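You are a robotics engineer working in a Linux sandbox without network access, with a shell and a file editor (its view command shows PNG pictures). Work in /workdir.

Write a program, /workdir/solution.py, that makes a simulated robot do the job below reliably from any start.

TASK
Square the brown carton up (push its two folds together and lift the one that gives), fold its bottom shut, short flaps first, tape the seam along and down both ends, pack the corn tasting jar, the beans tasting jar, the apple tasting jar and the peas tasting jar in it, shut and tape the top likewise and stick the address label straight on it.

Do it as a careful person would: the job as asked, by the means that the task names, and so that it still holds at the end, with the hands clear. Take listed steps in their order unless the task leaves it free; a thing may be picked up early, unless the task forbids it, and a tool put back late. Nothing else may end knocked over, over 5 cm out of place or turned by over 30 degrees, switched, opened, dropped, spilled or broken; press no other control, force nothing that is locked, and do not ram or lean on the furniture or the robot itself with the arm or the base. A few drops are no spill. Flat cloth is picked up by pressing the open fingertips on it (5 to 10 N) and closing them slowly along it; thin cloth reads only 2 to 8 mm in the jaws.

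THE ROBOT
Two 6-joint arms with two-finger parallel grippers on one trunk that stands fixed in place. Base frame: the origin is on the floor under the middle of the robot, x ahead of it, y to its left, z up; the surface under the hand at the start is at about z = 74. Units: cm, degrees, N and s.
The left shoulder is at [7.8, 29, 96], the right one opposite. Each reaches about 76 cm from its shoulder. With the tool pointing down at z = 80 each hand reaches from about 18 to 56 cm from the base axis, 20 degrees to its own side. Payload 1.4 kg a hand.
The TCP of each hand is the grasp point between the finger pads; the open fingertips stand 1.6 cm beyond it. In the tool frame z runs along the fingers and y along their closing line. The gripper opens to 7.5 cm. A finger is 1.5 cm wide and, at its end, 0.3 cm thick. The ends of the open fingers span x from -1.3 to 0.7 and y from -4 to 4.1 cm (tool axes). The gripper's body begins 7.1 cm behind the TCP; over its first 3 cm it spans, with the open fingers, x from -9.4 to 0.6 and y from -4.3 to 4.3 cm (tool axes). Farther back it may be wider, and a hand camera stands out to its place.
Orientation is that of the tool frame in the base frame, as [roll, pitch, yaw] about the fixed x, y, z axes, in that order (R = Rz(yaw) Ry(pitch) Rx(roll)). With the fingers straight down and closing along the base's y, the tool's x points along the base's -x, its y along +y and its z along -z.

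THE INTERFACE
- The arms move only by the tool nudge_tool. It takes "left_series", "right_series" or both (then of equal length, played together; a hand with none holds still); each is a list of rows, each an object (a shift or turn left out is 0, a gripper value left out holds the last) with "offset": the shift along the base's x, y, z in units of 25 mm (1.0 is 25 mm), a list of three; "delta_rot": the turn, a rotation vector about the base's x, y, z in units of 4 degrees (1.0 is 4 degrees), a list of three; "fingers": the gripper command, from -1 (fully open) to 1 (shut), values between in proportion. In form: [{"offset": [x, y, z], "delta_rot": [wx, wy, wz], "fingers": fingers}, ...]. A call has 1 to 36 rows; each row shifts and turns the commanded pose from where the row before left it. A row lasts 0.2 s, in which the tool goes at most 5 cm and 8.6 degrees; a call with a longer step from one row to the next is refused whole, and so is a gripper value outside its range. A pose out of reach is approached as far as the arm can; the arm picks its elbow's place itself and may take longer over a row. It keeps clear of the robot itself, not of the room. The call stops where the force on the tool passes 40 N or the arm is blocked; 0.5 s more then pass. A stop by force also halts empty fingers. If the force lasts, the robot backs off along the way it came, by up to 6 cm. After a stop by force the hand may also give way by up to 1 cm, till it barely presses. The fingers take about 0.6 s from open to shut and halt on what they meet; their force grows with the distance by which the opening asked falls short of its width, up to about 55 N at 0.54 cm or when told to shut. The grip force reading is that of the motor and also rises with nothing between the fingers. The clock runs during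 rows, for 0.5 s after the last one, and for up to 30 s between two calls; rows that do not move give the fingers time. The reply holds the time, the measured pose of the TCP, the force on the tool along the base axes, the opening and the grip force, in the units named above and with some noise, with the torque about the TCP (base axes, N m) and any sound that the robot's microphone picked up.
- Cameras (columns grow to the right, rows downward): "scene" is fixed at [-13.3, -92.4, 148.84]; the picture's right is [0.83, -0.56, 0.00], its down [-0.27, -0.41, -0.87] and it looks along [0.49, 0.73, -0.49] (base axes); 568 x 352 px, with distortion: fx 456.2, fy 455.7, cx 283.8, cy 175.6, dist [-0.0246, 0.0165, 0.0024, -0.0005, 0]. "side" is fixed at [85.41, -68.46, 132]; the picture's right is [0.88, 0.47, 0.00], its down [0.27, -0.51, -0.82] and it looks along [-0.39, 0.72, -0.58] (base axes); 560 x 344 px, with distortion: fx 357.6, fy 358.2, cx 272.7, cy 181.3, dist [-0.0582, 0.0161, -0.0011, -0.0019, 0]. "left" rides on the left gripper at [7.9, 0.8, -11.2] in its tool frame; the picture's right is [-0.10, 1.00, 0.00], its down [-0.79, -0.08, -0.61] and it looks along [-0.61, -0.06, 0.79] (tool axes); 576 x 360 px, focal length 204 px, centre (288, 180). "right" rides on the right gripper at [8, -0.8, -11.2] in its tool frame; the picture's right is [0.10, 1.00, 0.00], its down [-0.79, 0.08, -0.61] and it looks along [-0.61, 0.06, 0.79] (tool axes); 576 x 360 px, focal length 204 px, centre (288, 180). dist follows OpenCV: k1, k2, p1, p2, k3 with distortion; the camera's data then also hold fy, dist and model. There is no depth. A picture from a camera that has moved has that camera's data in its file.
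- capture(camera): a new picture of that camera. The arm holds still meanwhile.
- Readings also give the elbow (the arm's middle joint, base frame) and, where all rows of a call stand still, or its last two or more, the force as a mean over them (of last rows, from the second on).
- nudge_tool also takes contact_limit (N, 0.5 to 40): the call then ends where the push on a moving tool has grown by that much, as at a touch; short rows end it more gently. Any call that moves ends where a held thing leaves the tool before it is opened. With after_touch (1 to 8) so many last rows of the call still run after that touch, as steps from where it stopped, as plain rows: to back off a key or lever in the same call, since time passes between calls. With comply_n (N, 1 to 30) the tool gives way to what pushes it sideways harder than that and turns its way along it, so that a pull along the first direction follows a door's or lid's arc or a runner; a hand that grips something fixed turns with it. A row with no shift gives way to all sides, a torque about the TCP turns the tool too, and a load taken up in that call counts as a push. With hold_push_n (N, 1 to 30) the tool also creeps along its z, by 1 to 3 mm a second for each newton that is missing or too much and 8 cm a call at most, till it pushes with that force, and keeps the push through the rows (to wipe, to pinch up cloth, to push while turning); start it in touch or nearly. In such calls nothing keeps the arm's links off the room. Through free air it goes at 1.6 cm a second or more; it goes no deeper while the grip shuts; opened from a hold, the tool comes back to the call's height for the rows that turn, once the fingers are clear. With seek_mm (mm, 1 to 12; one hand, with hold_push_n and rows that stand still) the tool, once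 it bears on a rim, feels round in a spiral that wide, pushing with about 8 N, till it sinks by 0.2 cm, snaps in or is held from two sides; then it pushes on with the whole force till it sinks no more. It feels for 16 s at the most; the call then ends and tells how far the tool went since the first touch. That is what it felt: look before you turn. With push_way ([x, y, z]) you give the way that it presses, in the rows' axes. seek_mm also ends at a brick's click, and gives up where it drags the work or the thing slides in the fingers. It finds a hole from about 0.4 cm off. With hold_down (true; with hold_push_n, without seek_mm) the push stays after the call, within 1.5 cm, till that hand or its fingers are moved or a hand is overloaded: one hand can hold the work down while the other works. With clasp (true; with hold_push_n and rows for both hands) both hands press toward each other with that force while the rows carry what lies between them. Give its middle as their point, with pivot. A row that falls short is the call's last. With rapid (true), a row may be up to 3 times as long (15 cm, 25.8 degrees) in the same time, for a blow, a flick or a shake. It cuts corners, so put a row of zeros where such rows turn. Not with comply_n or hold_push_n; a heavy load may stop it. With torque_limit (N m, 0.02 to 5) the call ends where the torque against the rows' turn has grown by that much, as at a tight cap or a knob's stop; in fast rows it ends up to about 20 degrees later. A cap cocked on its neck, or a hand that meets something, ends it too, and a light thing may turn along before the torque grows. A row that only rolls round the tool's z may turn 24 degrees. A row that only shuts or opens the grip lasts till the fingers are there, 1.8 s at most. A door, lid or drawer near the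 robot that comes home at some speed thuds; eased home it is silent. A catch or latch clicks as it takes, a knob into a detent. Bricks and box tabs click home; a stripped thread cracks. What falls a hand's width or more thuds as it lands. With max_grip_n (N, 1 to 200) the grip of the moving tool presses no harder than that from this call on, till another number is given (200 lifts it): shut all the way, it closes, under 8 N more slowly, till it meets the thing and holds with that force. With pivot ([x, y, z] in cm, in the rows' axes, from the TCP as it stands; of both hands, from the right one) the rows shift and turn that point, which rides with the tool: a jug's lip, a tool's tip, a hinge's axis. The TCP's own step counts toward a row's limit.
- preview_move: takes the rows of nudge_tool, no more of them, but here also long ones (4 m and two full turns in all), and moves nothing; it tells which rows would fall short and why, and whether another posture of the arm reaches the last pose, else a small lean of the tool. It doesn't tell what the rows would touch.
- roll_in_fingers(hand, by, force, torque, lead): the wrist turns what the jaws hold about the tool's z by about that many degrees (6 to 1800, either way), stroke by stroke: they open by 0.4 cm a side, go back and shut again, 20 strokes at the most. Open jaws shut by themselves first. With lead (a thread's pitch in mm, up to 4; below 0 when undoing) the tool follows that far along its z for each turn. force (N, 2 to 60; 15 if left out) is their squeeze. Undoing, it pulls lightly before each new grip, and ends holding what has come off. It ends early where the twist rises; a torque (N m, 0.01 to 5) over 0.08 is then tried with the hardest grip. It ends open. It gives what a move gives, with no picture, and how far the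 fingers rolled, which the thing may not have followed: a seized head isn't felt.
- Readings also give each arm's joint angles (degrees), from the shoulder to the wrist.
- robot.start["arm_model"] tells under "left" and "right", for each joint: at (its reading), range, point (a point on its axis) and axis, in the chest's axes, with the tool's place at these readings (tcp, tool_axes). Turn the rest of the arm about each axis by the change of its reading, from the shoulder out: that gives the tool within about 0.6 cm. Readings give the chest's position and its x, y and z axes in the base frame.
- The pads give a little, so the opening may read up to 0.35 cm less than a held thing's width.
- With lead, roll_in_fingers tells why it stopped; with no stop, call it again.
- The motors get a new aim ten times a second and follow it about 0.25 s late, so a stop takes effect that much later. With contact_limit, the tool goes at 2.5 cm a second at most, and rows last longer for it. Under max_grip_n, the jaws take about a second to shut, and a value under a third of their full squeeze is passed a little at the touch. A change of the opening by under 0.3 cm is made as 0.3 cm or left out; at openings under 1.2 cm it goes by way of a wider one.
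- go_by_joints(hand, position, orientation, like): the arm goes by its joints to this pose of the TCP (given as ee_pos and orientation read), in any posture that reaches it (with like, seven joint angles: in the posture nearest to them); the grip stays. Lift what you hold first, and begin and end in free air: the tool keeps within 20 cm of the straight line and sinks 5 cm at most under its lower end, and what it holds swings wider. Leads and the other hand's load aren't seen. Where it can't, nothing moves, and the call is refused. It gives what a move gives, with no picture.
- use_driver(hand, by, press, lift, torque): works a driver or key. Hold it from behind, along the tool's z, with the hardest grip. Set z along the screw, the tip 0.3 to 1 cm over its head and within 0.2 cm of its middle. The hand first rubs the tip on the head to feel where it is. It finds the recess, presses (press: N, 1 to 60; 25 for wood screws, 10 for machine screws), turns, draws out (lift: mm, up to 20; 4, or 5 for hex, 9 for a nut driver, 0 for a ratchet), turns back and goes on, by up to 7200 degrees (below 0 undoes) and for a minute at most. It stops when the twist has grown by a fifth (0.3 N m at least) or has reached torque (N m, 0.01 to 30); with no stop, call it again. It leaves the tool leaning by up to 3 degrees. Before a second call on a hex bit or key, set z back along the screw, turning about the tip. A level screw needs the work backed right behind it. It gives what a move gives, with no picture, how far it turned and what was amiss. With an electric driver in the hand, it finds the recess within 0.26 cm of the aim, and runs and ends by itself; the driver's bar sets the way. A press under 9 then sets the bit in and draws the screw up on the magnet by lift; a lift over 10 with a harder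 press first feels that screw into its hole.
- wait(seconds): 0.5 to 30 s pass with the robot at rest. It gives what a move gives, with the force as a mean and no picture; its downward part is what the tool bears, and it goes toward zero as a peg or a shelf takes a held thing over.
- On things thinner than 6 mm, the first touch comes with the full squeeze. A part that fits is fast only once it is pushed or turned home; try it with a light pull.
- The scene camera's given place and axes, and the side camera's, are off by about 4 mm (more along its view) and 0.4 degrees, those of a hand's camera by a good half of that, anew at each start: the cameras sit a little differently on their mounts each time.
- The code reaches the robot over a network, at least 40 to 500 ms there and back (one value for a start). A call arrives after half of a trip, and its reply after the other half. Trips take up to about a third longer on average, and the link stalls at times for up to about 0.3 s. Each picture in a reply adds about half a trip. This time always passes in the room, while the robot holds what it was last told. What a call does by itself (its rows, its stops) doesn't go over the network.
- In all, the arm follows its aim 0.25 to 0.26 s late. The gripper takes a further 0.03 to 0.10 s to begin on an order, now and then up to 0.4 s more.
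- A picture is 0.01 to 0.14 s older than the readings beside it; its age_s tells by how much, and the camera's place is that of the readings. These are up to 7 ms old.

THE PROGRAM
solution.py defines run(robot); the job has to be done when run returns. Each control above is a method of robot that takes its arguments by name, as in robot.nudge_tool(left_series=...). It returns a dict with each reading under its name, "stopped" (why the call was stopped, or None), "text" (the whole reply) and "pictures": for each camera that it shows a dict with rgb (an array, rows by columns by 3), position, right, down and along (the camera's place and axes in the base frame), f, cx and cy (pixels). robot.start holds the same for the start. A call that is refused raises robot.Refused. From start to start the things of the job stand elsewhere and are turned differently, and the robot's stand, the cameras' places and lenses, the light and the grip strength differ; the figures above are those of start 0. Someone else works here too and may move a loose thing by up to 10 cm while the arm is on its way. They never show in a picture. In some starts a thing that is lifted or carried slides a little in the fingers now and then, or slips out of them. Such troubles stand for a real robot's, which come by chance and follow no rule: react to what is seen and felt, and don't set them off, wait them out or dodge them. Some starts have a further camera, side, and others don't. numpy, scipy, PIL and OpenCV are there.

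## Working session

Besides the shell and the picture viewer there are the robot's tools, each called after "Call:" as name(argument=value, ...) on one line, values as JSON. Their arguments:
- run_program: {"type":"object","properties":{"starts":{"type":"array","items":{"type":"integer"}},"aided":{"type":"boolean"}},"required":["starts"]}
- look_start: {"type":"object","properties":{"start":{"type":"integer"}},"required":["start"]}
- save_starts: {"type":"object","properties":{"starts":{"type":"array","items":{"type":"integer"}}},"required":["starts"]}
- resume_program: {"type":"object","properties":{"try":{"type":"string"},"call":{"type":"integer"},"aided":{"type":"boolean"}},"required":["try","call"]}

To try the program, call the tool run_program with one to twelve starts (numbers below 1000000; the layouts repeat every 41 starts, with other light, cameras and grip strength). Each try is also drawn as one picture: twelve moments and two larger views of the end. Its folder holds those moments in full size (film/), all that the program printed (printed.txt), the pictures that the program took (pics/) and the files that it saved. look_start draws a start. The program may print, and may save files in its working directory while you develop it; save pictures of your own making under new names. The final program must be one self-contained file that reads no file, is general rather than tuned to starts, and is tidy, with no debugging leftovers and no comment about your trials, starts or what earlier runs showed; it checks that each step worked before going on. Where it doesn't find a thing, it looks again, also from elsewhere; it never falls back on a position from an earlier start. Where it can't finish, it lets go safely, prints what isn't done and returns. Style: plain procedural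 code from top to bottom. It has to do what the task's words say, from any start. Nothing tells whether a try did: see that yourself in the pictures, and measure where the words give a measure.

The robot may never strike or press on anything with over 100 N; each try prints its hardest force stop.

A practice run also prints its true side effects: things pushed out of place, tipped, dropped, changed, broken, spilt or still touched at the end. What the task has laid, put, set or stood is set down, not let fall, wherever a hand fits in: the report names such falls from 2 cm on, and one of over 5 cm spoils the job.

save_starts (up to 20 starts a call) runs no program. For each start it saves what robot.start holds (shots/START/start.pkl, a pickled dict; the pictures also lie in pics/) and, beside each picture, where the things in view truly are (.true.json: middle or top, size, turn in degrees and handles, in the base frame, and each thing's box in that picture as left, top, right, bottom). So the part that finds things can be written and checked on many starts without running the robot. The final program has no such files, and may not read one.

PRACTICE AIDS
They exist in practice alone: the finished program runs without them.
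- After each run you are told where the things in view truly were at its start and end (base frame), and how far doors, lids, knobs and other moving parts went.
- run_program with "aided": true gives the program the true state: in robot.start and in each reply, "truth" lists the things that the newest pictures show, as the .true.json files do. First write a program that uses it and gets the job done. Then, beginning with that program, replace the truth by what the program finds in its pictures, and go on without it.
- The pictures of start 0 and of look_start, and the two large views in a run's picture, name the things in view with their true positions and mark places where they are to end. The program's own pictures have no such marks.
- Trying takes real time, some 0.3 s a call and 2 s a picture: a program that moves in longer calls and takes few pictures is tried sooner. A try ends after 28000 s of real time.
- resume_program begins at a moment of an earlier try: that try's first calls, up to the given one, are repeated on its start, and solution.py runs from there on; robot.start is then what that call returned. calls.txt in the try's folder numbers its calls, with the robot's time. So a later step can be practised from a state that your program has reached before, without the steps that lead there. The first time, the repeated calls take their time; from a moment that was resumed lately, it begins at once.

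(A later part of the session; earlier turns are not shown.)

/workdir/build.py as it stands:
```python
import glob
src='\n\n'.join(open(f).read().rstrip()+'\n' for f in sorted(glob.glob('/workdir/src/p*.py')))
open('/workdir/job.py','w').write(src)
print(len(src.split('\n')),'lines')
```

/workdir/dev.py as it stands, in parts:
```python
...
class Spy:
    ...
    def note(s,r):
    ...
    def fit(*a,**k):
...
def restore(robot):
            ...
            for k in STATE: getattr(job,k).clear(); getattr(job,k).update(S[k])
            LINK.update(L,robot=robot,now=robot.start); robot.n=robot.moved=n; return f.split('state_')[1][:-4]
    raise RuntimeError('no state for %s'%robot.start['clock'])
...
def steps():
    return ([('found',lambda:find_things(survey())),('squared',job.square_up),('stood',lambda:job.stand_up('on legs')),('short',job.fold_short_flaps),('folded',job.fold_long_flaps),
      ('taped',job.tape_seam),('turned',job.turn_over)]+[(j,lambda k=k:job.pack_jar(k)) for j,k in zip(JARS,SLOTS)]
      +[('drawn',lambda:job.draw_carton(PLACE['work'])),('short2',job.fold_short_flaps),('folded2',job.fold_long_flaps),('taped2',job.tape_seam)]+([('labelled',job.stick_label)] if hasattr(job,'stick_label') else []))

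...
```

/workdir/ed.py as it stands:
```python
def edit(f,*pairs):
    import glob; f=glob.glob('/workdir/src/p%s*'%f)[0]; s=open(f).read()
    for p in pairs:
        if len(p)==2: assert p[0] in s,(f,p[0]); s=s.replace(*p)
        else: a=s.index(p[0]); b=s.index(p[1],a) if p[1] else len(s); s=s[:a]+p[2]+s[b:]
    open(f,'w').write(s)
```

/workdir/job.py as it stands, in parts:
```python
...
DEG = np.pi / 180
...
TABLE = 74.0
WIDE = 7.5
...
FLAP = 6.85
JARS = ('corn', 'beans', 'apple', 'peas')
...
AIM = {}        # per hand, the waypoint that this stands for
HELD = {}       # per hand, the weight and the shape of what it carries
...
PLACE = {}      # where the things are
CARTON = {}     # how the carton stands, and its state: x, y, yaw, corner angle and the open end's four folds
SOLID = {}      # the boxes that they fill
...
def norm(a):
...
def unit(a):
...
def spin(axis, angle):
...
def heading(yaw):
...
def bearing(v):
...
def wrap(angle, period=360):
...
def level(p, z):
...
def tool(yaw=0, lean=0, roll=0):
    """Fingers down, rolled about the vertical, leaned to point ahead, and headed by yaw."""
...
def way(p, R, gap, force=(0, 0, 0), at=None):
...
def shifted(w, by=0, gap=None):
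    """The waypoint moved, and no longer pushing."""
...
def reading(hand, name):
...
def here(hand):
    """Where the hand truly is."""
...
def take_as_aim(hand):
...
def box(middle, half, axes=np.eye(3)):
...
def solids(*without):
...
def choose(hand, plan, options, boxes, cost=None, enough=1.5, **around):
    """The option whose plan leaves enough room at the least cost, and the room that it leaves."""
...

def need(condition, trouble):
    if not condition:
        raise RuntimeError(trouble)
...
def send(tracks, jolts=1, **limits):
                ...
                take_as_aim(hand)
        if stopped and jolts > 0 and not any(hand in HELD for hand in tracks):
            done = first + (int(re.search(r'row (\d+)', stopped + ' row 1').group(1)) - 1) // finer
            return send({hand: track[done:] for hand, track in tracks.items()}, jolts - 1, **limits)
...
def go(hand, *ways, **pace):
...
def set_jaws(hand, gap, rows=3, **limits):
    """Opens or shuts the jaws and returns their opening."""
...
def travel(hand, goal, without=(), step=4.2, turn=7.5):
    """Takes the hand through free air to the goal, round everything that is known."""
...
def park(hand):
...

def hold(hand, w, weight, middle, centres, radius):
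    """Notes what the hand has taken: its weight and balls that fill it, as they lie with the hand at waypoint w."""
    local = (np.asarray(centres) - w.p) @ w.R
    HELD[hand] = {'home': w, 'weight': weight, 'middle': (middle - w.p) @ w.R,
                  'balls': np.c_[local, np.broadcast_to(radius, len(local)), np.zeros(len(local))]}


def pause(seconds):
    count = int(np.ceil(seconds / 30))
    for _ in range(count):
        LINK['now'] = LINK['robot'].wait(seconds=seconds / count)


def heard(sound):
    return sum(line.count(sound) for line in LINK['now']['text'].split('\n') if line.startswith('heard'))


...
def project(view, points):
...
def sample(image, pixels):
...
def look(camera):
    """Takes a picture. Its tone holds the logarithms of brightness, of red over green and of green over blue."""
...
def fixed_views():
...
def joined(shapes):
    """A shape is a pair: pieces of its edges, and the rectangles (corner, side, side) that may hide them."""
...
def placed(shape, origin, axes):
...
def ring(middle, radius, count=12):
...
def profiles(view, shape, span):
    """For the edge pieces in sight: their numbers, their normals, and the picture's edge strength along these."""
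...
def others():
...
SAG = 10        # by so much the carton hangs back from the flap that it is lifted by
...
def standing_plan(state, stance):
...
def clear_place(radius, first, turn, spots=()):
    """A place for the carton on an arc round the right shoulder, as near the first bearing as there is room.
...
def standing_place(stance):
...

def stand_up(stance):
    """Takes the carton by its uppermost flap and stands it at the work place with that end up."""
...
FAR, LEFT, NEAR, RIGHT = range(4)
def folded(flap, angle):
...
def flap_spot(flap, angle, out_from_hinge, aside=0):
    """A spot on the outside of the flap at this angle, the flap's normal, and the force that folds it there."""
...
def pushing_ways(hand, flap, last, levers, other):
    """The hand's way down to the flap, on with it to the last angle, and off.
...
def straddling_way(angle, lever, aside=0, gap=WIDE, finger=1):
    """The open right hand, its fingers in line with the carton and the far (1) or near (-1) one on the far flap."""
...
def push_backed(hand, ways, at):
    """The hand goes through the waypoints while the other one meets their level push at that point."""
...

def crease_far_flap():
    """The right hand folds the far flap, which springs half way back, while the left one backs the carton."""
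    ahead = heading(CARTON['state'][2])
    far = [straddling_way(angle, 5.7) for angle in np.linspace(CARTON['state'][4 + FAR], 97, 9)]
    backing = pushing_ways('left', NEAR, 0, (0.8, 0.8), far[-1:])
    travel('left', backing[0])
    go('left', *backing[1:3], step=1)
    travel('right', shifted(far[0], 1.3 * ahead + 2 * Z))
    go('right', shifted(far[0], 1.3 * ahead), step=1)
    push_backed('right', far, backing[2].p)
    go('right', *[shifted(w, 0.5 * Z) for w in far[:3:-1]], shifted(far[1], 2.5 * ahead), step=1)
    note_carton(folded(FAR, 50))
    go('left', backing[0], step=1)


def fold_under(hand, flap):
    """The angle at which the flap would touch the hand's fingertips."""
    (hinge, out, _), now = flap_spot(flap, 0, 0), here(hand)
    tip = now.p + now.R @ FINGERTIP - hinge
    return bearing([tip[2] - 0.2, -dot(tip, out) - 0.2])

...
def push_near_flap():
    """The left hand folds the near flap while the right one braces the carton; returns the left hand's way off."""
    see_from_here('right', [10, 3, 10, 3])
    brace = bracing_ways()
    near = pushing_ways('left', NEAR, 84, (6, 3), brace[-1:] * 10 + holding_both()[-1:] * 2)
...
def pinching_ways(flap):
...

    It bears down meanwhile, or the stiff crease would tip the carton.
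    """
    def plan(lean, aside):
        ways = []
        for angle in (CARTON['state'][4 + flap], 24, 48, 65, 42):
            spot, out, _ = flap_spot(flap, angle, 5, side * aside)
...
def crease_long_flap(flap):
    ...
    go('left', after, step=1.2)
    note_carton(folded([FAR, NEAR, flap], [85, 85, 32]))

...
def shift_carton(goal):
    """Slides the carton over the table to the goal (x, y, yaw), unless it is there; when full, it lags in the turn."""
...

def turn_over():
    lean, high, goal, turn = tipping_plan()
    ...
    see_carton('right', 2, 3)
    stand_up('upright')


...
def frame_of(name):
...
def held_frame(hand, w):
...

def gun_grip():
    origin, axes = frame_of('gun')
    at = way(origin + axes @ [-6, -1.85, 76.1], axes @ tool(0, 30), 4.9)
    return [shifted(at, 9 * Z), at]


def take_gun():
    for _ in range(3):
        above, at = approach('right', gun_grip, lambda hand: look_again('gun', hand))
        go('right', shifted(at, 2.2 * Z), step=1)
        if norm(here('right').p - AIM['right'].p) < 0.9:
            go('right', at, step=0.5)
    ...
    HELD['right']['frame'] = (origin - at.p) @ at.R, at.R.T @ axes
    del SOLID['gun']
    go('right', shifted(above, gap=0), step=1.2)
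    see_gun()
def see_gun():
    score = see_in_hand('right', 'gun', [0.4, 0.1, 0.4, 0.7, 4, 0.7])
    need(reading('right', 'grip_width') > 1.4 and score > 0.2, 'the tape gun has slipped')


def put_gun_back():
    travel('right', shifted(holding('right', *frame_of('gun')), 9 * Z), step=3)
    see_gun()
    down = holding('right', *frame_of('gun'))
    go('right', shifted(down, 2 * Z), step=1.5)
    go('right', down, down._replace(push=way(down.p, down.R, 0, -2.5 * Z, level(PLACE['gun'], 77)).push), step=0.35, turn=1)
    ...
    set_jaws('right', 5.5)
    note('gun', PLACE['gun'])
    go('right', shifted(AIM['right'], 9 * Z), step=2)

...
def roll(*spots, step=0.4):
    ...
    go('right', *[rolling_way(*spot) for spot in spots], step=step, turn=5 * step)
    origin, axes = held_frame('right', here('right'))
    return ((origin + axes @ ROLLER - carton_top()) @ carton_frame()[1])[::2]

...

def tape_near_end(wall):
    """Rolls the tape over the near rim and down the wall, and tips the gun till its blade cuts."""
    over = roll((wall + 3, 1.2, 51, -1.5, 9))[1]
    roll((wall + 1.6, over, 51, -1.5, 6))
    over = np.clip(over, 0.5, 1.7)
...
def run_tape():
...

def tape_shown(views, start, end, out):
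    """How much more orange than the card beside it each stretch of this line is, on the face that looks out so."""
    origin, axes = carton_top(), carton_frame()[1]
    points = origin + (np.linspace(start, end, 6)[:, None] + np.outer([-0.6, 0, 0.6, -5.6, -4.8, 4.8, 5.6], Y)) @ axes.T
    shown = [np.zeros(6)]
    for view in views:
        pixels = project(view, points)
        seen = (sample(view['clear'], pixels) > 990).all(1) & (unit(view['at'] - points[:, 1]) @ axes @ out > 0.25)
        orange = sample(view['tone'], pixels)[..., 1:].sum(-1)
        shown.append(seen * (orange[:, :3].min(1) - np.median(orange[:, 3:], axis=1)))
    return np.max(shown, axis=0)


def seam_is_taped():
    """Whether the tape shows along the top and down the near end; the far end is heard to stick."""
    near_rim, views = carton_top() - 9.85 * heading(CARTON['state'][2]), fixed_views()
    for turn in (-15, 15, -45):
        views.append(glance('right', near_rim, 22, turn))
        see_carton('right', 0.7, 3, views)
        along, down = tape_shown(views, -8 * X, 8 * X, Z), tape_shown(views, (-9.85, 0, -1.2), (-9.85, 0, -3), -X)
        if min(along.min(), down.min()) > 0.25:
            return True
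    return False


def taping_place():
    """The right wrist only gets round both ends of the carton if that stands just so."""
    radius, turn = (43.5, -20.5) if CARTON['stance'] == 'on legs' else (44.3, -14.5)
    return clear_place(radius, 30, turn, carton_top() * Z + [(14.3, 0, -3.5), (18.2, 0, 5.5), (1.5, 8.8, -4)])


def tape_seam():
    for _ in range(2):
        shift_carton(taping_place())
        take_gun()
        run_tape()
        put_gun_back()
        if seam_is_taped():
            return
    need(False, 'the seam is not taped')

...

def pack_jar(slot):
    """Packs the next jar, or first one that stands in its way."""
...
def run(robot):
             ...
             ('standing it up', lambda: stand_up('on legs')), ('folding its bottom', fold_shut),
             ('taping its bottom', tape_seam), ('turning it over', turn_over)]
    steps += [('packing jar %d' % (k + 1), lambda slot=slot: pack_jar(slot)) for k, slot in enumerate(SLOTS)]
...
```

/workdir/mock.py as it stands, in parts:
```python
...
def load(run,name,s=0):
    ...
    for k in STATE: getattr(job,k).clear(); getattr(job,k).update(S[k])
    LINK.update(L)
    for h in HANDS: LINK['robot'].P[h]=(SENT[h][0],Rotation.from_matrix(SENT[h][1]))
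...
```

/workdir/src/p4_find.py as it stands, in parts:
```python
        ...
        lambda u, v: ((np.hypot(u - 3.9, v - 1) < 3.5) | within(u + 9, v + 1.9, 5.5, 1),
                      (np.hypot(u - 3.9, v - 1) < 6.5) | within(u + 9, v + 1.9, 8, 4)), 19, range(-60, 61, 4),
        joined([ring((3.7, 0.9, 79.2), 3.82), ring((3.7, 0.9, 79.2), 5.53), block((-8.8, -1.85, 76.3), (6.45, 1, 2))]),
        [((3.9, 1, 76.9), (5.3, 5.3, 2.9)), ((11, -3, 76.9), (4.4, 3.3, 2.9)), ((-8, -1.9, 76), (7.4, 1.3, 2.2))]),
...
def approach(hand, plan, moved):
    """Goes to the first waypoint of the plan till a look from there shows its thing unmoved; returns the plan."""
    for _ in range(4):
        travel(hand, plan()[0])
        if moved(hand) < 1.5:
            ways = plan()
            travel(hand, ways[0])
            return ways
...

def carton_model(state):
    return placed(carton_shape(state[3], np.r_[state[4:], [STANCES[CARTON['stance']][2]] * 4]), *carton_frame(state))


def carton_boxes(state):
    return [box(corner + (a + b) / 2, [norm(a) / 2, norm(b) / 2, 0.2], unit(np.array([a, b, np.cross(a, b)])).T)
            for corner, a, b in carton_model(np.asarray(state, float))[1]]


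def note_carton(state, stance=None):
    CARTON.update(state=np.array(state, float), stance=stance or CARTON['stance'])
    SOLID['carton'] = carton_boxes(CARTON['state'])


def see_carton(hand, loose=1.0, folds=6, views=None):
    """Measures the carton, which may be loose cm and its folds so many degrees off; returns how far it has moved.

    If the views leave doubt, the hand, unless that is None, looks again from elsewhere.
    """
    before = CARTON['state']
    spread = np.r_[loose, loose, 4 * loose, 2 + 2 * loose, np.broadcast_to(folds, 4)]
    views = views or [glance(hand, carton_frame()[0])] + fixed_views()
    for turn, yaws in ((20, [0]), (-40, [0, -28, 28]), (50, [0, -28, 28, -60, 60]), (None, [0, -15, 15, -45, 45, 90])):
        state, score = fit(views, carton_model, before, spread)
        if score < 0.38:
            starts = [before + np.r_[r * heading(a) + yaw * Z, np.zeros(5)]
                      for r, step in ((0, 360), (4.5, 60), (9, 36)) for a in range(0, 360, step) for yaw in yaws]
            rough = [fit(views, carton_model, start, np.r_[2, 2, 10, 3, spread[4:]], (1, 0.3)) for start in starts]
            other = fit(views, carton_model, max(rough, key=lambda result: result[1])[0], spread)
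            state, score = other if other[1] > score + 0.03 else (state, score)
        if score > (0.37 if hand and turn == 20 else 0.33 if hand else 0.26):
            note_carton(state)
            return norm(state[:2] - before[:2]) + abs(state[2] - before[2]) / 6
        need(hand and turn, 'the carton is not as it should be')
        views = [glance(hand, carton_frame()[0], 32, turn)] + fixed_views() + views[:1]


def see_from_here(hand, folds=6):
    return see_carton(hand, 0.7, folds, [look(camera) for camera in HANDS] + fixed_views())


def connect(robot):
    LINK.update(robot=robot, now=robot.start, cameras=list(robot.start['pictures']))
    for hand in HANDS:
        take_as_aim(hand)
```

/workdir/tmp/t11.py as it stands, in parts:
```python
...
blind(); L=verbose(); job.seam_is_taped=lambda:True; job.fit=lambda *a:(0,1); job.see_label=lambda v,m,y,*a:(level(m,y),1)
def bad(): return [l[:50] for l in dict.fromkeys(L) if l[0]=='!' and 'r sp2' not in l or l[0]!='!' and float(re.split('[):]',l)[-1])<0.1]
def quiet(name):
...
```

View /workdir/tmp/a.png

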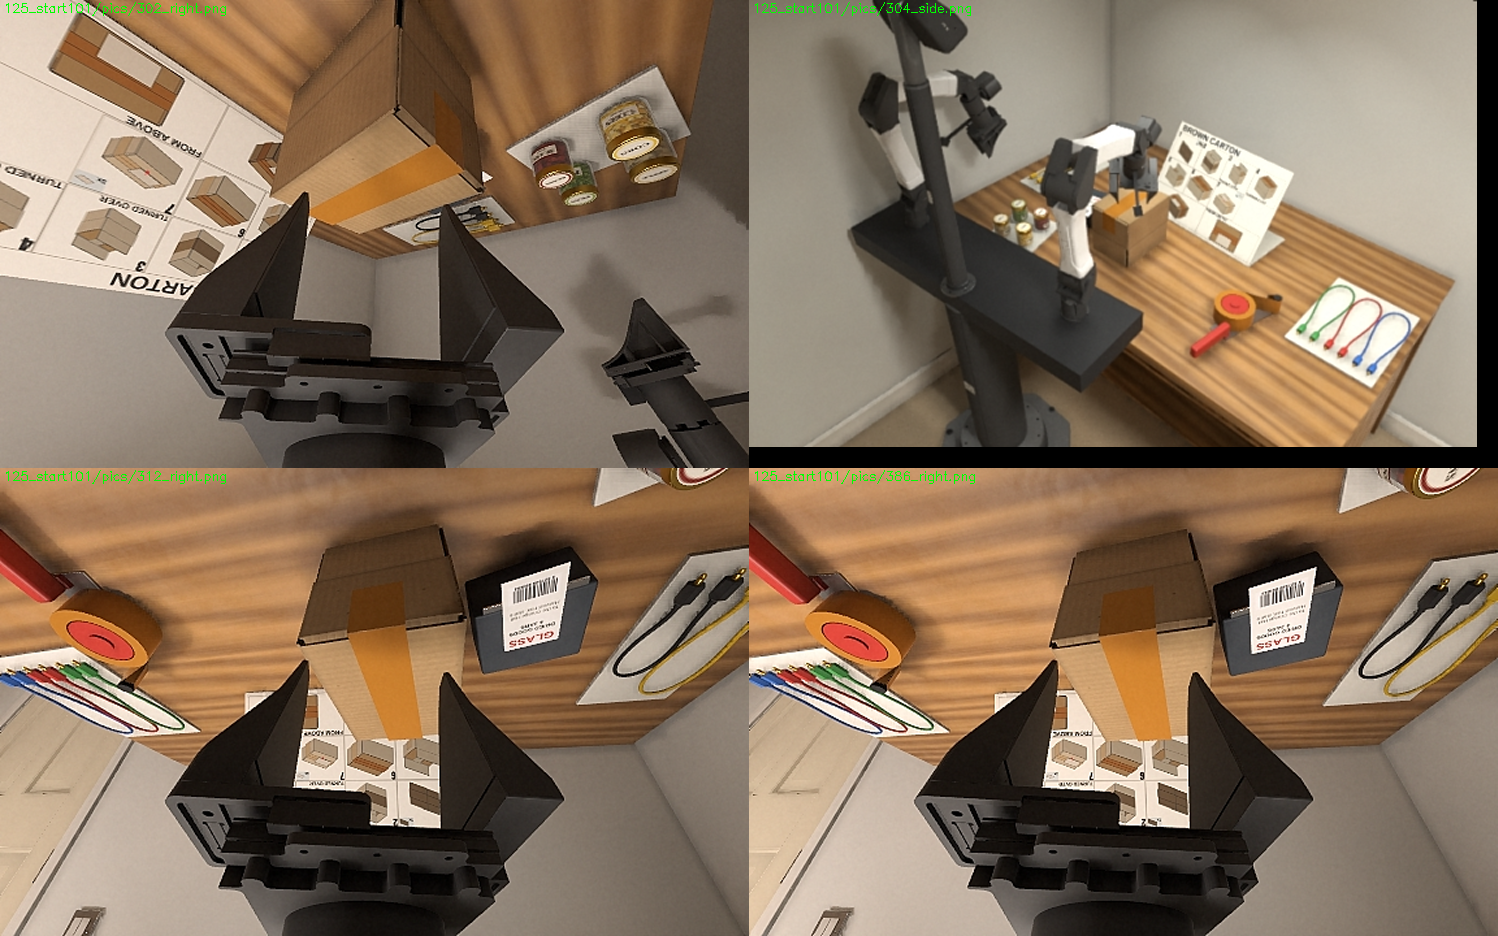

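```bash
cd /workdir && cp -r src tmp/src_125 && python3 - <<'E'
from ed import edit
edit(1,
("""def need(condition, trouble):
""","""class Slip(RuntimeError):
    \"\"\"A thing has slipped out of the hand that held it.\"\"\"


def need(condition, trouble):
"""),
("""        if stopped and jolts > 0 and not any(hand in HELD for hand in tracks):
""","""        if any(reading(hand, 'grip_width') < 0.7 * held['width'] - 0.08 for hand, held in HELD.items()):
            raise Slip('a thing has slipped out of the fingers')
        if stopped and jolts > 0 and ('left the tool' in stopped or not any(hand in HELD for hand in tracks)):
"""),
("def hold(hand","def pause",'''def hold(hand, w, weight, middle, centres, radius):
    """Notes what the hand has taken: its weight and balls that fill it, as they lie with the hand at waypoint w."""
    local = (np.asarray(centres) - w.p) @ w.R
    HELD[hand] = {'home': w, 'weight': weight, 'middle': (middle - w.p) @ w.R, 'width': reading(hand, 'grip_width'),
                  'balls': np.c_[local, np.broadcast_to(radius, len(local)), np.zeros(len(local))]}


def dropped(yaw=0):
    """After a slip: where (x, y, yaw) the thing should have landed, if it was taken with this yaw."""
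    hand, held = HELD.popitem()
    take_as_aim(hand)
    p, R = AIM[hand][:2]
    return level(p + R @ held['middle'], bearing(R @ held['home'].R.T @ heading(yaw)))


'''))
edit(4,
("range(-60, 61, 4),\n        joined([ring((3.7","range(-112, 113, 4),\n        joined([ring((3.7"),
("def carton_model","def carton_boxes",'''def carton_model(state):
    """Once the carton is taped, the tape's edges show instead of the seam."""
    edges, faces = carton_shape(state[3], np.r_[state[4:], [STANCES[CARTON['stance']][2]] * 4])
    if CARTON.get('taped'):
        seam = np.flatnonzero(np.abs(edges[..., 1]).max(1) < 0.6)
        edges[seam, :, 1] = np.where(seam < len(edges) // 2, 2.4, -2.4)[:, None]
    return placed((edges, faces), *carton_frame(state))


'''),
("def note_carton","def see_from_here",'''def note_carton(state, stance=None):
    if stance:
        CARTON.update(stance=stance, taped=False)
    CARTON['state'] = np.array(state, float)
    SOLID['carton'] = carton_boxes(CARTON['state'])


def likeliest_fold(views, state, flap):
    """The flap's angle in the state, unless its rim lies clearly better on the pictures' edges at another."""
    def shape(angle):
        return carton_model(np.where(np.arange(8) == 4 + flap, angle, state))

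    def worth(angle):
        edges, faces = shape(angle)
        seen, _, strength = map(np.concatenate, zip(*[profiles(view, (edges[rim], faces), 1) for view in views]))
        return (lever[rim][seen] @ strength.max(1) + 1.6) / (lever[rim][seen].sum() + 8)

    lever = norm(shape(0)[0].mean(1) - shape(60)[0].mean(1)) / FLAP
    rim, fold = lever > 0.3, state[4 + flap]
    to_beat = max(0.26, *[worth(fold + change) for change in range(-6, 7, 2)]) + 0.1
    return max([(to_beat, fold)] + [(worth(angle), angle) for angle in range(-50, 81, 2) if to_beat < 0.55])[1]


def fit_carton(views, guess, spread, yaws):
    """The carton's state and its score; if the guess fits badly, it is also tried shifted and turned by these yaws."""
    state, score = fit(views, carton_model, guess, spread)
    if score < 0.38:
        starts = [guess + np.r_[r * heading(a) + yaw * Z, np.zeros(5)]
                  for r, step in ((0, 360), (4.5, 60), (9, 36)) for a in range(0, 360, step) for yaw in yaws]
        rough = [fit(views, carton_model, start, np.r_[2, 2, 10, 3, spread[4:]], (1, 0.3)) for start in starts]
        other = fit(views, carton_model, max(rough, key=lambda result: result[1])[0], spread)
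        state, score = other if other[1] > score + 0.03 else (state, score)
    folds = [likeliest_fold(views, state, flap) if guess[4 + flap] < 76 else state[4 + flap] for flap in range(4)]
    if (folds != state[4:]).any():
        other = fit(views, carton_model, np.r_[state[:4], folds], np.minimum(spread, 4))
        state, score = other if other[1] > score else (state, score)
    return state, score


def see_carton(hand, loose=1.0, folds=6, views=None):
    """Measures the carton, which may be loose cm and its folds so many degrees off; returns how far it has moved.

    If the views leave doubt, the hand, unless that is None, looks again from elsewhere.
    """
    before = CARTON['state']
    spread = np.r_[loose, loose, 4 * loose, 2 + 2 * loose, np.broadcast_to(folds, 4) * (not CARTON.get('taped'))]
    views = views or [glance(hand, carton_frame()[0])] + fixed_views()
    for turn, yaws in ((20, [0]), (-40, [0, -28, 28]), (50, [0, -28, 28, -60, 60]), (None, [0, -15, 15, -45, 45, 90])):
        state, score = fit_carton(views, before, spread, yaws)
        if score > (0.37 if hand and turn == 20 else 0.33 if hand else 0.26):
            note_carton(state)
            return norm(state[:2] - before[:2]) + abs(state[2] - before[2]) / 6
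        need(hand and turn, 'the carton is not as it should be')
        views = [glance(hand, carton_frame()[0], 32, turn)] + fixed_views() + views[:1]


'''))
edit(5,
("def stand_up",None,'''def lift_carton(stance):
    """Takes the carton by its uppermost flap and sets it down at its place with that end up."""
    for _ in range(3):
        ways = approach('right', lambda: standing_plan(CARTON['state'], CARTON['stance'])[0], see_from_here)
        go('right', ways[1], step=1.5)
        set_jaws('right', ways[2].gap)
        go('right', ways[2], step=1)
        if set_jaws('right', 0, 6, max_grip_n=25) > 0.12:
            break
        go('right', ways[1], ways[0])
    else:
        need(False, 'the carton\\'s flap is not gripped')
    (above, down, clear), state = ways[-3:], np.r_[standing_place(stance), CARTON['state'][3], np.zeros(4)]
    origin, axes = carton_frame(state, stance)
    balls = level(origin, TABLE) + np.array(list(product(range(-8, 9, 4), np.linspace(-5.4, 5.4, 4), (1.5, 8)))) @ axes.T
    hold('right', down, 0.7, origin, balls - np.outer(norm((balls - down.p) * [1, 1, 0]), np.tan(SAG * DEG) * Z), 2.5)
    go('right', *ways[3:-3], step=1.2, turn=5)
    travel('right', above, without=['carton'], step=2, turn=5)
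    for up in (2.7, 2, 1.3, 0.6):
        go('right', shifted(down, up * Z), step=0.6)
        if here('right').p[2] - AIM['right'].p[2] > 0.45:
            break
    del HELD['right']
    note_carton(state, stance)
    set_jaws('right', 4, max_grip_n=200)
    go('right', clear, step=1.5)


def find_fallen_carton(stance):
    """It may have fallen back, or on into this stance."""
    goal, before = standing_place(stance), (CARTON['state'], CARTON['stance'])
    fell = dropped(goal[2])
    set_jaws('right', 3, max_grip_n=200)
    go('right', shifted(AIM['right'], -6 * AIM['right'].R[:, 2]), step=1.5)
    SOLID['carton'] = [box(level(fell, TABLE), (15, 15, 22))]
    views, found = [glance('right', level(fell, 82), 36)] + fixed_views(), []
    for guess in (before, (np.r_[level(fell, goal[2] + wrap(fell[2] - goal[2], 180)), 90, np.zeros(4)], stance)):
        note_carton(*guess)
        found.append(fit_carton(views, guess[0], np.array([2, 2, 8, 4, 6, 6, 6, 6]), [0, -28, 28]) + guess[1:])
    note_carton(*max(found, key=lambda result: result[1])[::2])


def stand_up(stance):
    for _ in range(3):
        try:
            lift_carton(stance)
        except Slip:
            find_fallen_carton(stance)
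        see_carton('right', loose=2, folds=8)
        if CARTON['stance'] == stance:
            return draw_carton(standing_place(stance))
    need(False, 'the carton keeps slipping')


def draw_carton(goal, slack=1):
    """Draws the open carton to the goal (x, y, yaw) by its right flap, unless it is there."""
    def plan():
        def ways(lean):
            now, fold = CARTON['state'][:3], CARTON['state'][4 + RIGHT]
            spot, out, _ = flap_spot(RIGHT, fold, 3)
            offset, R = spot - 0.2 * out - level(now, 0), spin(heading(now[2]), -fold) @ tool(now[2], lean)
            drawn = [way(level(place, 0) + spin(Z, place[2] - now[2]) @ offset, spin(Z, place[2] - now[2]) @ R, 0)
                     for place in np.linspace(now, goal, 5)]
            before, after = (shifted(w, 7 * spin(heading(yaw), -fold) @ Z, 4) for w, yaw in ((drawn[0], now[2]), (drawn[-1], goal[2])))
            return [before, shifted(drawn[0], gap=4)] + drawn + [after]

        return ways(*choose('right', ways, product(range(0, 46, 5)), others(), lambda lean: lean / 30)[0])

    for _ in range(4):
        if (np.abs(CARTON['state'][:3] - goal) < slack * np.array([2, 2, 5])).all():
            return
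        before, at, *drawn, after = approach('right', plan, see_from_here)
        go('right', at, step=1.5)
        gripped = set_jaws('right', 0, 6, max_grip_n=40) > 0.12
        if gripped:
            go('right', *drawn, step=0.7, turn=3)
            note_carton(np.r_[goal, CARTON['state'][3:]])
        set_jaws('right', 4, max_grip_n=200)
        go('right', after if gripped else before, step=1.5)
        see_carton('right', 1.2)
    need(False, 'the carton does not go where it is drawn')
'''))
edit(6,
("def crease_far_flap","def fold_under",'''def crease_far_flap():
    """The right hand folds the far flap, which springs half way back, while the left one backs the carton."""
    def plan():
        ways = [straddling_way(angle, 5.7) for angle in np.linspace(CARTON['state'][4 + FAR], 97, 9)]
        return [shifted(ways[0], 1.3 * ahead + up * Z) for up in (2, 0)] + ways

    ahead = heading(CARTON['state'][2])
    backing = [shifted(w) for w in pushing_ways('left', NEAR, 0, (0.8, 0.8), plan()[-1:])[:3]]
    travel('left', backing[0])
    go('left', *backing[1:], step=1)
    _, behind, *far = approach('right', plan, lambda _: see_from_here(None))
    go('right', behind, step=1)
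    push_backed('right', far, backing[2].p)
    go('right', *[shifted(w, 0.5 * Z) for w in far[:3:-1]], shifted(far[1], 2.5 * ahead), step=1)
    note_carton(folded(FAR, 50))
    go('left', backing[0], step=1)
    see_from_here('right', [10, 3, 10, 3])


'''),
("""    see_from_here('right', [10, 3, 10, 3])
    brace = ""","    brace = "),
("""    for _ in range(4):
        draw_carton(PLACE['work'])
        if CARTON['state'][4 + FAR] < 35:
            crease_far_flap()
""","""    for slack in (1, 1.6, 1.3, 1.3, 1.3, 1.3):
        draw_carton(PLACE['work'], slack)
        if CARTON['state'][4 + FAR] < 35:
            crease_far_flap()
            continue
"""),
("""    It bears down meanwhile, or the stiff crease would tip the carton.
""","""    It bears down meanwhile, or the stiff crease would tip the carton. The left flap bars a longer way with the right one.
"""),
("for angle in (CARTON['state'][4 + flap], 24, 48, 65, 42):","for angle in [CARTON['state'][4 + flap]] + ([24, 48, 65, 42] if flap == LEFT else [24, 40, 47, 32]):"),
("    note_carton(folded([FAR, NEAR, flap], [85, 85, 32]))","    note_carton(folded([FAR, NEAR, flap], [85, 85, 32 if flap == LEFT else 24]))"))
edit(7,("def turn_over():","def tip_over():"),("    stand_up('upright')\n",""))
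edit(8,
("def gun_grip","def take_gun",'''def gun_grip():
    """The hand above and at the gun's handle; to pick up a dropped gun it may lean otherwise than for taping."""
    def plan(lean):
        at = way(origin + axes @ [-6, -1.85, 76.1], axes @ tool(0, lean), 4.9)
        return [shifted(at, 9 * Z), at]

    (origin, axes), leans = frame_of('gun'), range(-10, 51, 10) if 'gun home' in PLACE else [30]
    return plan(*choose('right', plan, product(leans), solids('gun', 'table'), lambda lean: abs(lean - 30) / 60)[0])


'''),
("    del SOLID['gun']\n","    PLACE.setdefault('gun home', PLACE['gun'])\n    del SOLID['gun']\n"),
("""    score = see_in_hand('right', 'gun', [0.4, 0.1, 0.4, 0.7, 4, 0.7])
    need(reading('right', 'grip_width') > 1.4 and score > 0.2, 'the tape gun has slipped')
""","""    for spread in ([0.4, 0.1, 0.4, 0.7, 4, 0.7], [1, 0.1, 1, 0.7, 12, 0.7]):
        if see_in_hand('right', 'gun', spread) > 0.33:
            return
    need(see_in_hand('right', 'gun', spread) > 0.2, 'the tape gun is not seen in the hand')
"""),
("""    travel('right', shifted(holding('right', *frame_of('gun')), 9 * Z), step=3)
    see_gun()
    down = holding('right', *frame_of('gun'))
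""","""    PLACE['gun'] = PLACE['gun home']
    travel('right', shifted(holding('right', *frame_of('gun')), 9 * Z), step=3)
    see_gun()
    down = holding('right', *frame_of('gun'))
"""),
("    note('gun', PLACE['gun'])\n","    note('gun', PLACE.pop('gun home'))\n"),
("""    tape_near_end(wall)
""","""    tape_near_end(wall)
    CARTON['taped'] = True
    note_carton(np.r_[CARTON['state'][:4], [90] * 4])
"""),
("def tape_shown",None,'''def tape_shown(views, start, end, out):
    """How much more orange than the card beside it each stretch of this line is, on the face that looks out so.

    A stretch that no view shows gets NaN.
    """
    origin, axes = carton_top(), carton_frame()[1]
    points = origin + (np.linspace(start, end, 6)[:, None] + np.outer([-0.6, 0, 0.6, -5.6, -4.8, 4.8, 5.6], Y)) @ axes.T
    shown = np.full(6, np.nan)
    for view in views:
        pixels = project(view, points)
        seen = (sample(view['clear'], pixels) > 990) & (unit(view['at'] - points) @ axes @ out > 0.2)
        orange = sample(view['tone'], pixels)[..., 1:].sum(-1)
        if seen[:, 3:].sum() > 3:
            shown = np.fmax(shown, np.where(seen, orange, np.nan)[:, :3].min(1) - np.median(orange[:, 3:][seen[:, 3:]]))
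    return shown


def seam_is_taped():
    """Whether the tape shows along the top and down the near end; the far end is heard to stick."""
    views = []
    for back, turn in ((9.85, -15), (0, 15), (5, -45)):
        views += [glance('right', carton_top() - back * heading(CARTON['state'][2]), 22, turn)] + fixed_views()
        see_carton('right', 0.7, 0, views)
        shown = np.r_[tape_shown(views, -8 * X, 8 * X, Z), tape_shown(views, (-9.85, 0, -1.2), (-9.85, 0, -3), -X)]
        if (shown > 0.5).all():
            break
    return not (shown < 0.5).any()


def taping_place():
    """The right wrist only gets round both ends of the carton if that stands just so."""
    radius, turn = (43.5, -20.5) if CARTON['stance'] == 'on legs' else (44.3, -14.5)
    return clear_place(radius, 30, turn, carton_top() * Z + [(14.3, 0, -3.5), (18.2, 0, 5.5), (1.5, 8.8, -4)])


def find_fallen_gun():
    origin, axes = held_frame('right', here('right'))
    note('gun', level(dropped(), bearing(axes[:, 0] - axes[:, 1] * axes[2, 0])))
    if AIM['left'].push.any():
        go('left', shifted(AIM['left'], 6.5 * Z), step=1.2)
    if not CARTON['taped']:
        note_carton(np.r_[CARTON['state'][:4], 85, 55, 85, 55])
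    park('left')
    set_jaws('right', WIDE)
    look_again('gun', 'right')


def tape_seam():
    """A gun that has slipped out of the fingers is first put back."""
    for _ in range(6):
        astray = 'gun home' in PLACE
        if not astray:
            if CARTON['taped'] and seam_is_taped():
                return
            shift_carton(taping_place())
        try:
            take_gun()
            if not astray:
                run_tape()
            put_gun_back()
        except Slip:
            find_fallen_gun()
    need(False, 'the seam is not taped')
'''),
("    origin, axes = held_frame('right', here('right'))\n    note('gun'","    axes = held_frame('right', here('right'))[1]\n    note('gun'"))
edit(9,
("def pack_jar",None,'''def next_jar():
    """The next jar, or first one that stands in its way; with where and how the left hand passes it on."""
    plans = []
    for jar in JARS:
        if jar in PLACE and not (plans and plans[-1][0] > 0.6):
            plans.append(relay_plan(jar) + (jar,))
    return max(plans, key=lambda plan: plan[0])[1:]


def pack_jar(slot):
    for _ in range(4):
        (spot, lean, jar), above = next_jar(), []
        try:
            if spot is not None:
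                relay_jar(jar, spot, lean)
            take_jar('right', jar, 0)
            *above, down = approach('right', lambda: slot_ways(slot), see_from_here)
            go('right', *above, step=1.2, turn=4)
            set_jar_down('right', down, 6.1)
            del PLACE[jar]
        except Slip:
            note(jar, dropped())
        way_out = [shifted(w, gap=AIM['right'].gap) for w in above[::-1] if w.p[2] > AIM['right'].p[2]]
        go('right', AIM['right'], *way_out, step=1.5, turn=4)
        if jar not in PLACE:
            break
        park('left')
        glance('right', level(PLACE[jar], TABLE + 4))
        look_again(jar, 'right')
    else:
        need(False, 'the %s jar keeps slipping' % jar)
    views = [look('right')] + fixed_views()
    see_carton('right', 0.7, 6, views)
    origin, axes = carton_frame()
    _, score = fit(views[:1], lambda x: placed(KINDS['jar'].shape, level(origin + axes @ level(x, 0), 0), axes), slot, [0.6, 0.6])
    need(score > 0.2, 'the %s jar is not seen standing in the carton' % jar)
'''))
edit('b',("('turning it over', turn_over)]","('tipping it over', tip_over),\n             ('standing it on its bottom', lambda: stand_up('upright'))]"))
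s=open('dev.py').read()
s=s.replace("('turned',job.turn_over)]","('tipped',job.tip_over),('turned',lambda:job.stand_up('upright'))]").replace("('drawn',lambda:job.draw_carton(PLACE['work'])),","")
s=s.replace("LINK.update(L,robot=robot,now=robot.start);","LINK.update(L,robot=robot,now=robot.start); CARTON.setdefault('taped','taped' in f);")
open('dev.py','w').write(s)
E
sed -i "s/CARTON.get('taped')/CARTON['taped']/" src/p4_find.py; sed -i "s/    LINK.update(L)$/    LINK.update(L); CARTON.setdefault('taped',False)/" mock.py; python3 build.py; cat > tmp/scan3.py <<'E'
from replay import *
from scan1 import events
for run in sys.argv[1:]:
    load(run,'found'); o=[]
    for a,n,est,true in events(run):
        if not (np.nan_to_num(true[4:],nan=90)>89).all() or n-a<1: continue
        V=views_of(run,a,n)
        if 'right' in HELD: continue
        before=np.r_[CARTON['state'][:4],[90]*4]; r=[]
        for t in (False,True):
            CARTON['taped']=t; st,sc=fit_carton(V,before,np.r_[0.7,0.7,2.8,3.4,0,0,0,0],[0]); r.append('%.2f %s'%(sc,(true-st)[:4].round(1)))
        print(run[9:],n,*r)
E
./py tmp/scan3.py 125_start{103,101,82,118}
```

```text
2260 lines
103 253 0.38 [ 0.2  0.3  1.8 -0.1] 0.45 [ 0.2  0.3  1.9 -0.3]
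103 260 0.41 [0.2 0.4 1.4 0.5] 0.48 [0.2 0.3 1.8 0.3]
103 549 0.34 [-0.   0.4 -0.2 -2. ] 0.44 [ 0.   0.3  0.8 -2.4]
103 564 0.37 [-0.1  0.3  0.2 -0.2] 0.45 [-0.1  0.3  0.6 -0.2]
103 588 0.36 [-0.3  2.6  0.5  0.8] 0.39 [ 0.2  0.5  0.2 -0.9]
101 272 0.35 [ 0.2 -0.3 -0.6  1.3] 0.40 [-0.  -0.4 -0.5  0.1]
101 278 0.37 [ 0.1 -0.2 -0.6  0.9] 0.41 [ 0.1 -0.3 -0.6  0.8]
101 348 0.37 [ 0.1 -0.1  0.6  1. ] 0.42 [ 0.1 -0.1  0.8  0.9]
82 253 0.39 [ 0.3 -0.  -1.5  0.2] 0.47 [ 0.3 -0.  -1.4  0.1]
82 264 0.38 [ 0.4 -0.2 -1.6  0.4] 0.46 [ 0.4 -0.3 -1.4  0.1]
118 284 0.41 [-0.2  0.6 -0.9 -0.8] 0.48 [-0.2  0.6 -0.9 -0.8]
118 295 0.40 [-0.   0.6  0.1 -0.9] 0.48 [-0.   0.6  0.1 -0.9]
```

```bash
cd /workdir && python3 - <<'E'
from ed import edit
edit(8,("""            if CARTON['taped'] and seam_is_taped():
                return
""","""            if CARTON['taped']:
                if seam_is_taped():
                    return
                note_carton(folded([LEFT, RIGHT], 75), CARTON['stance'])
                see_from_here('right', [3, 15, 3, 15])
"""))
E
python3 build.py; sed -i 's/def bad()/job.fit_carton=lambda v,g,*a:(g,1)\ndef bad()/' tmp/t11.py; ./py tmp/t11.py 17 0 37; cp tmp/sol_main.py solution.py; grep == runs/125_start87/log.txt | tr '\n' ' '
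```

```text
2263 lines
0 17s
37 21s
== found n46 t69 == squared n119 t195 == stood n142 t230 == short n165 t281 == folded n209 t361 == failed n257 t422 
```

Call:
resume_program(try="125_start87", call=142, aided=true)

```text
start 87: the program ran to its end; ended at 443 s after 130 calls; force stops 0; side effects: gift back bottom is still touched; gift front bottom is still touched; gift gun is still touched; picture: runs/127_start87/film.png
truly, at the start (base frame, cm): corn tasting jar middle [44.0, 15.4, 77.9], turned -102.0 degrees; brown carton inside top [49.8, -16.5, 81.1], turned -101.0 degrees; beans tasting jar middle [42.1, 6.6, 77.9], turned -102.0 degrees; apple tasting jar middle [52.4, 13.6, 77.9], turned -102.0 degrees; peas tasting jar middle [50.5, 4.8, 77.9], turned -102.0 degrees; address label middle [63.7, 8.4, 81.5], turned -93.0 degrees; tasting jar board middle [47.3, 10.1, 74.4], turned -102.0 degrees; brown carton left bottom flap middle [46.8, -13.1, 74.8], turned to 0.0 degrees (shut 90.0, open 0.0); brown carton front bottom flap middle [45.9, -15.7, 74.2], turned to 0.0 degrees (shut 90.0, open 0.0); brown carton back bottom flap middle [43.2, -28.9, 75.0], turned to 0.0 degrees (shut 90.0, open 0.0); brown carton left wall middle [54.3, -14.6, 74.8], turned to 2.0 degrees (shut 90.0, open 0.0); brown carton right bottom flap middle [43.1, -31.7, 74.4], turned to -0.0 degrees (shut 90.0, open 0.0); brown carton back wall middle [51.1, -30.5, 75.0], turned to 178.0 degrees (shut 90.0, open 0.0); brown carton right wall middle [50.5, -33.2, 74.4], turned to 2.0 degrees (shut 90.0, open 0.0); brown carton left top flap middle [61.7, -16.1, 74.8], turned to 0.0 degrees (shut 90.0, open 0.0); brown carton front top flap middle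 [61.6, -18.8, 74.2], turned to 0.0 degrees (shut 90.0, open 0.0)
truly, at the end (base frame, cm): brown carton middle [44.3, -4.4, 85.4], turned -174.0 degrees; corn tasting jar middle [44.0, 15.4, 77.9], turned -102.0 degrees; brown carton inside top [44.9, -11.3, 89.4], turned -174.0 degrees; beans tasting jar middle [42.1, 6.6, 77.9], turned -102.0 degrees; apple tasting jar middle [52.4, 13.6, 77.9], turned -102.0 degrees; peas tasting jar middle [50.5, 4.8, 77.9], turned -102.0 degrees; address label middle [63.7, 8.4, 81.5], turned -93.0 degrees; brown carton front bottom flap middle [44.6, -7.9, 89.9], turned to 90.3 degrees (shut 90.0, open 0.0); brown carton right bottom flap middle [39.0, -11.8, 89.6], turned to 90.0 degrees (shut 90.0, open 0.0); brown carton back bottom flap middle [45.9, -14.7, 89.9], turned to 90.3 degrees (shut 90.0, open 0.0); brown carton left bottom flap middle [51.5, -10.9, 89.6], turned to 90.0 degrees (shut 90.0, open 0.0); brown carton right wall middle [35.6, -12.3, 85.4], turned to 92.7 degrees (shut 90.0, open 0.0); brown carton back wall middle [46.3, -18.2, 85.4], turned to 87.3 degrees (shut 90.0, open 0.0); red tape gun middle [58.6, -5.8, 98.8], turned 49.0 degrees; brown carton right top flap middle [35.6, -12.3, 77.8], turned to -0.0 degrees (shut 90.0, open 0.0); brown carton back top flap middle [46.3, -18.0, 77.4], turned to 2.2 degrees (shut 90.0, open 0.0)
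truly, parts that move: brown carton left bottom flap turns from 90 (shut) to 0 (open) degrees: 0 at the start, 0 to 109.2 on the way, 90 at the end; brown carton front bottom flap turns from 90 (shut) to 0 (open) degrees: 0 at the start, -0.3 to 90.4 on the way, 90.3 at the end; brown carton back bottom flap turns from 90 (shut) to 0 (open) degrees: 0 at the start, -8.8 to 90.4 on the way, 90.3 at the end; brown carton left wall turns from 90 (shut) to 0 (open) degrees: 2 at the start, 2 to 135 on the way, 89.8 at the end; brown carton right bottom flap turns from 90 (shut) to 0 (open) degrees: -0 at the start, -0 to 99.8 on the way, 90 at the end; brown carton back wall turns from 90 (shut) to 0 (open) degrees: 178 at the start, 45 to 178 on the way, 87.3 at the end; brown carton right wall turns from 90 (shut) to 0 (open) degrees: 2 at the start, 2 to 135 on the way, 92.7 at the end; brown carton left top flap turns from 90 (shut) to 0 (open) degrees: 0 at the start, 0 to 0 on the way, 0 at the end
FAILED taped n268 RuntimeError('the tape does not stick to an end of the carton') tape_seam:1972 run_tape:1894 tape_far_end:1860 tape_wall:1854
```

```bash
cd /workdir && cut -c1-150 runs/127_start87/log.txt; ./tt.sh 127_start87 243 268; ./py mont.py tmp/a.png 2 1.2 $(./py tmp/pic.py 127_start87 269 270 271 272)
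```

```text
see 0.38 n149 t237 est 47.8 -11.6 y-32 s91 1 0 2 1 | true d0.4 -0.2 0.1 r0 0 2 s89 0 0 0 0
see 0.42 n162 t254 est 47.6 -11.6 y-30 s87 49 -1 0 1 | true d0.4 -0.2 0.0 r0 0 0 s87 50 0 2 0
see 0.40 n171 t273 est 47.6 -11.9 y-30 s90 58 -1 91 1 | true d0.3 -0.1 0.1 r0 0 1 s88 64 0 91 0
== short n174 t284
see 0.39 n179 t285 est 47.7 -11.6 y-29 s88 94 -1 92 -1 | true d0.2 -0.4 0.1 r0 0 1 s88 99 0 100 0
see 0.47 n194 t310 est 47.6 -11.8 y-29 s88 89 32 79 -1 | true d0.2 -0.3 0.1 r0 0 1 s87 88 32 80 0
see 0.43 n207 t326 est 47.4 -12.0 y-35 s91 83 26 81 23 | true d0.3 -0.2 0.0 r0 0 1 s89 83 26 83 20
see 0.41 n217 t359 est 47.2 -12.5 y-35 s90 85 51 84 47 | true d0.3 -0.0 0.1 r0 0 0 s89 87 52 87 52
== folded n218 t361
see 0.39 n224 t366 est 47.1 -12.2 y-35 s88 85 52 85 52 | true d0.4 -0.3 0.1 r0 0 0 s89 87 52 87 52
see 0.41 n233 t379 est 45.5 -11.2 y4 s90 86 52 84 51 | true d0.3 -0.1 0.1 r0 0 0 s89 87 51 87 51
inhand gun 0.48 [-0.2  0.   0.6] [ 0.  1. -0.]
see 0.45 n248 t395 est 45.6 -10.9 y4 s89 87 54 85 52 | true d0.3 -0.4 0.1 r0 0 -1 s89 87 51 87 51
inhand gun 0.25 [ 0.1 -0.   0.3] [-0.  2.  0.]
inhand gun 0.29 [ 0.4 -0.   1.3] [-0. 12.  0.]
inhand gun 0.36 [-0.1 -0.  -0.1] [-0.  1.  0.]
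see 0.36 n258 t408 est 45.6 -11.3 y3 s90 90 88 90 89 | true d0.3 -0.0 0.1 r0 0 0 s89 90 90 90 90
FAILED taped n268 RuntimeError('the tape does not stick to an end of the carton') tape_seam:1972 run_tape:1894 tape_far_end:1860 tape_wall:1854
== failed n268 t442
end n272 t442 est 45.6 -11.3 y3 s90 90 88 90 89 | true d-0.3 -0.0 0.1 r0 0 2 s92 90 90 90 90
244 travel l[42.7 -11.3 97.2] d[-0.2 0.2 0.1] F[1 -2 1] T[0 0 0] w5.0
249 travel l[42.6 -11.1 97. ] d[-0.4 0.1 -0.1] F[0 -3 0] T[0 0 0] w5.0
250 run_tape l[44.1 -11.2 90.3] d[1. 0 -0.4] F[0 0 22] T[-0.2 -0.3 0 ] w5.0
251 travel r[50.9 -8.6 111.3] d[0 0 -0.6] F[4 0 -3] T[-0.3 0.2 0 ] w2.2
259 roll r[54.9 -9.3 103.5] d[-0.3 -0.4 -0.3] F[-3 0 -4] T[-0.2 0.2 0 ] w2.2
260 roll r[54. -9.4 103.2] d[0.1 -0.4 -0.6] F[0 1 -6] T[-0.1 -0.5 -0.2] w2.2
261 roll r[51.8 -9.5 107.1] d[0.3 -0.4 -0.7] F[5 1 -4] T[0 -0.7 -0.3] w2.2
262 roll r[55.4 -9.1 103.4] d[-0.2 -0.3 -0.4] F[-2 2 -4] T[-0.2 0.2 0 ] w2.2
263 roll r[54. -9.3 103.3] d[0.2 -0.4 -0.6] F[1 2 -5] T[-0.1 -0.8 -0.3] w2.2
264 roll r[52. -9.6 107.2] d[0.5 -0.5 -0.6] F[9 1 -3] T[-0.1 -0.8 -0.3] w2.2
265 roll r[55.6 -9.3 103.6] d[0 -0.5 -0.3] F[-1 0 -4] T[-0.2 0.2 0 ] w2.2
266 roll r[54. -9.3 103.3] d[0.1 -0.4 -0.6] F[10 1 -3] T[0 -1. -0.3] w2.2
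267 roll r[51.4 -9.3 107. ] d[-0.1 -0.2 -0.8] F[8 1 -5] T[0.1 -1. -0.3] w2.2
268 roll r[55.6 -9.2 103.5] d[0 -0.3 -0.4] F[-4 0 -6] T[-0.2 0.1 0 ] w2.2
```

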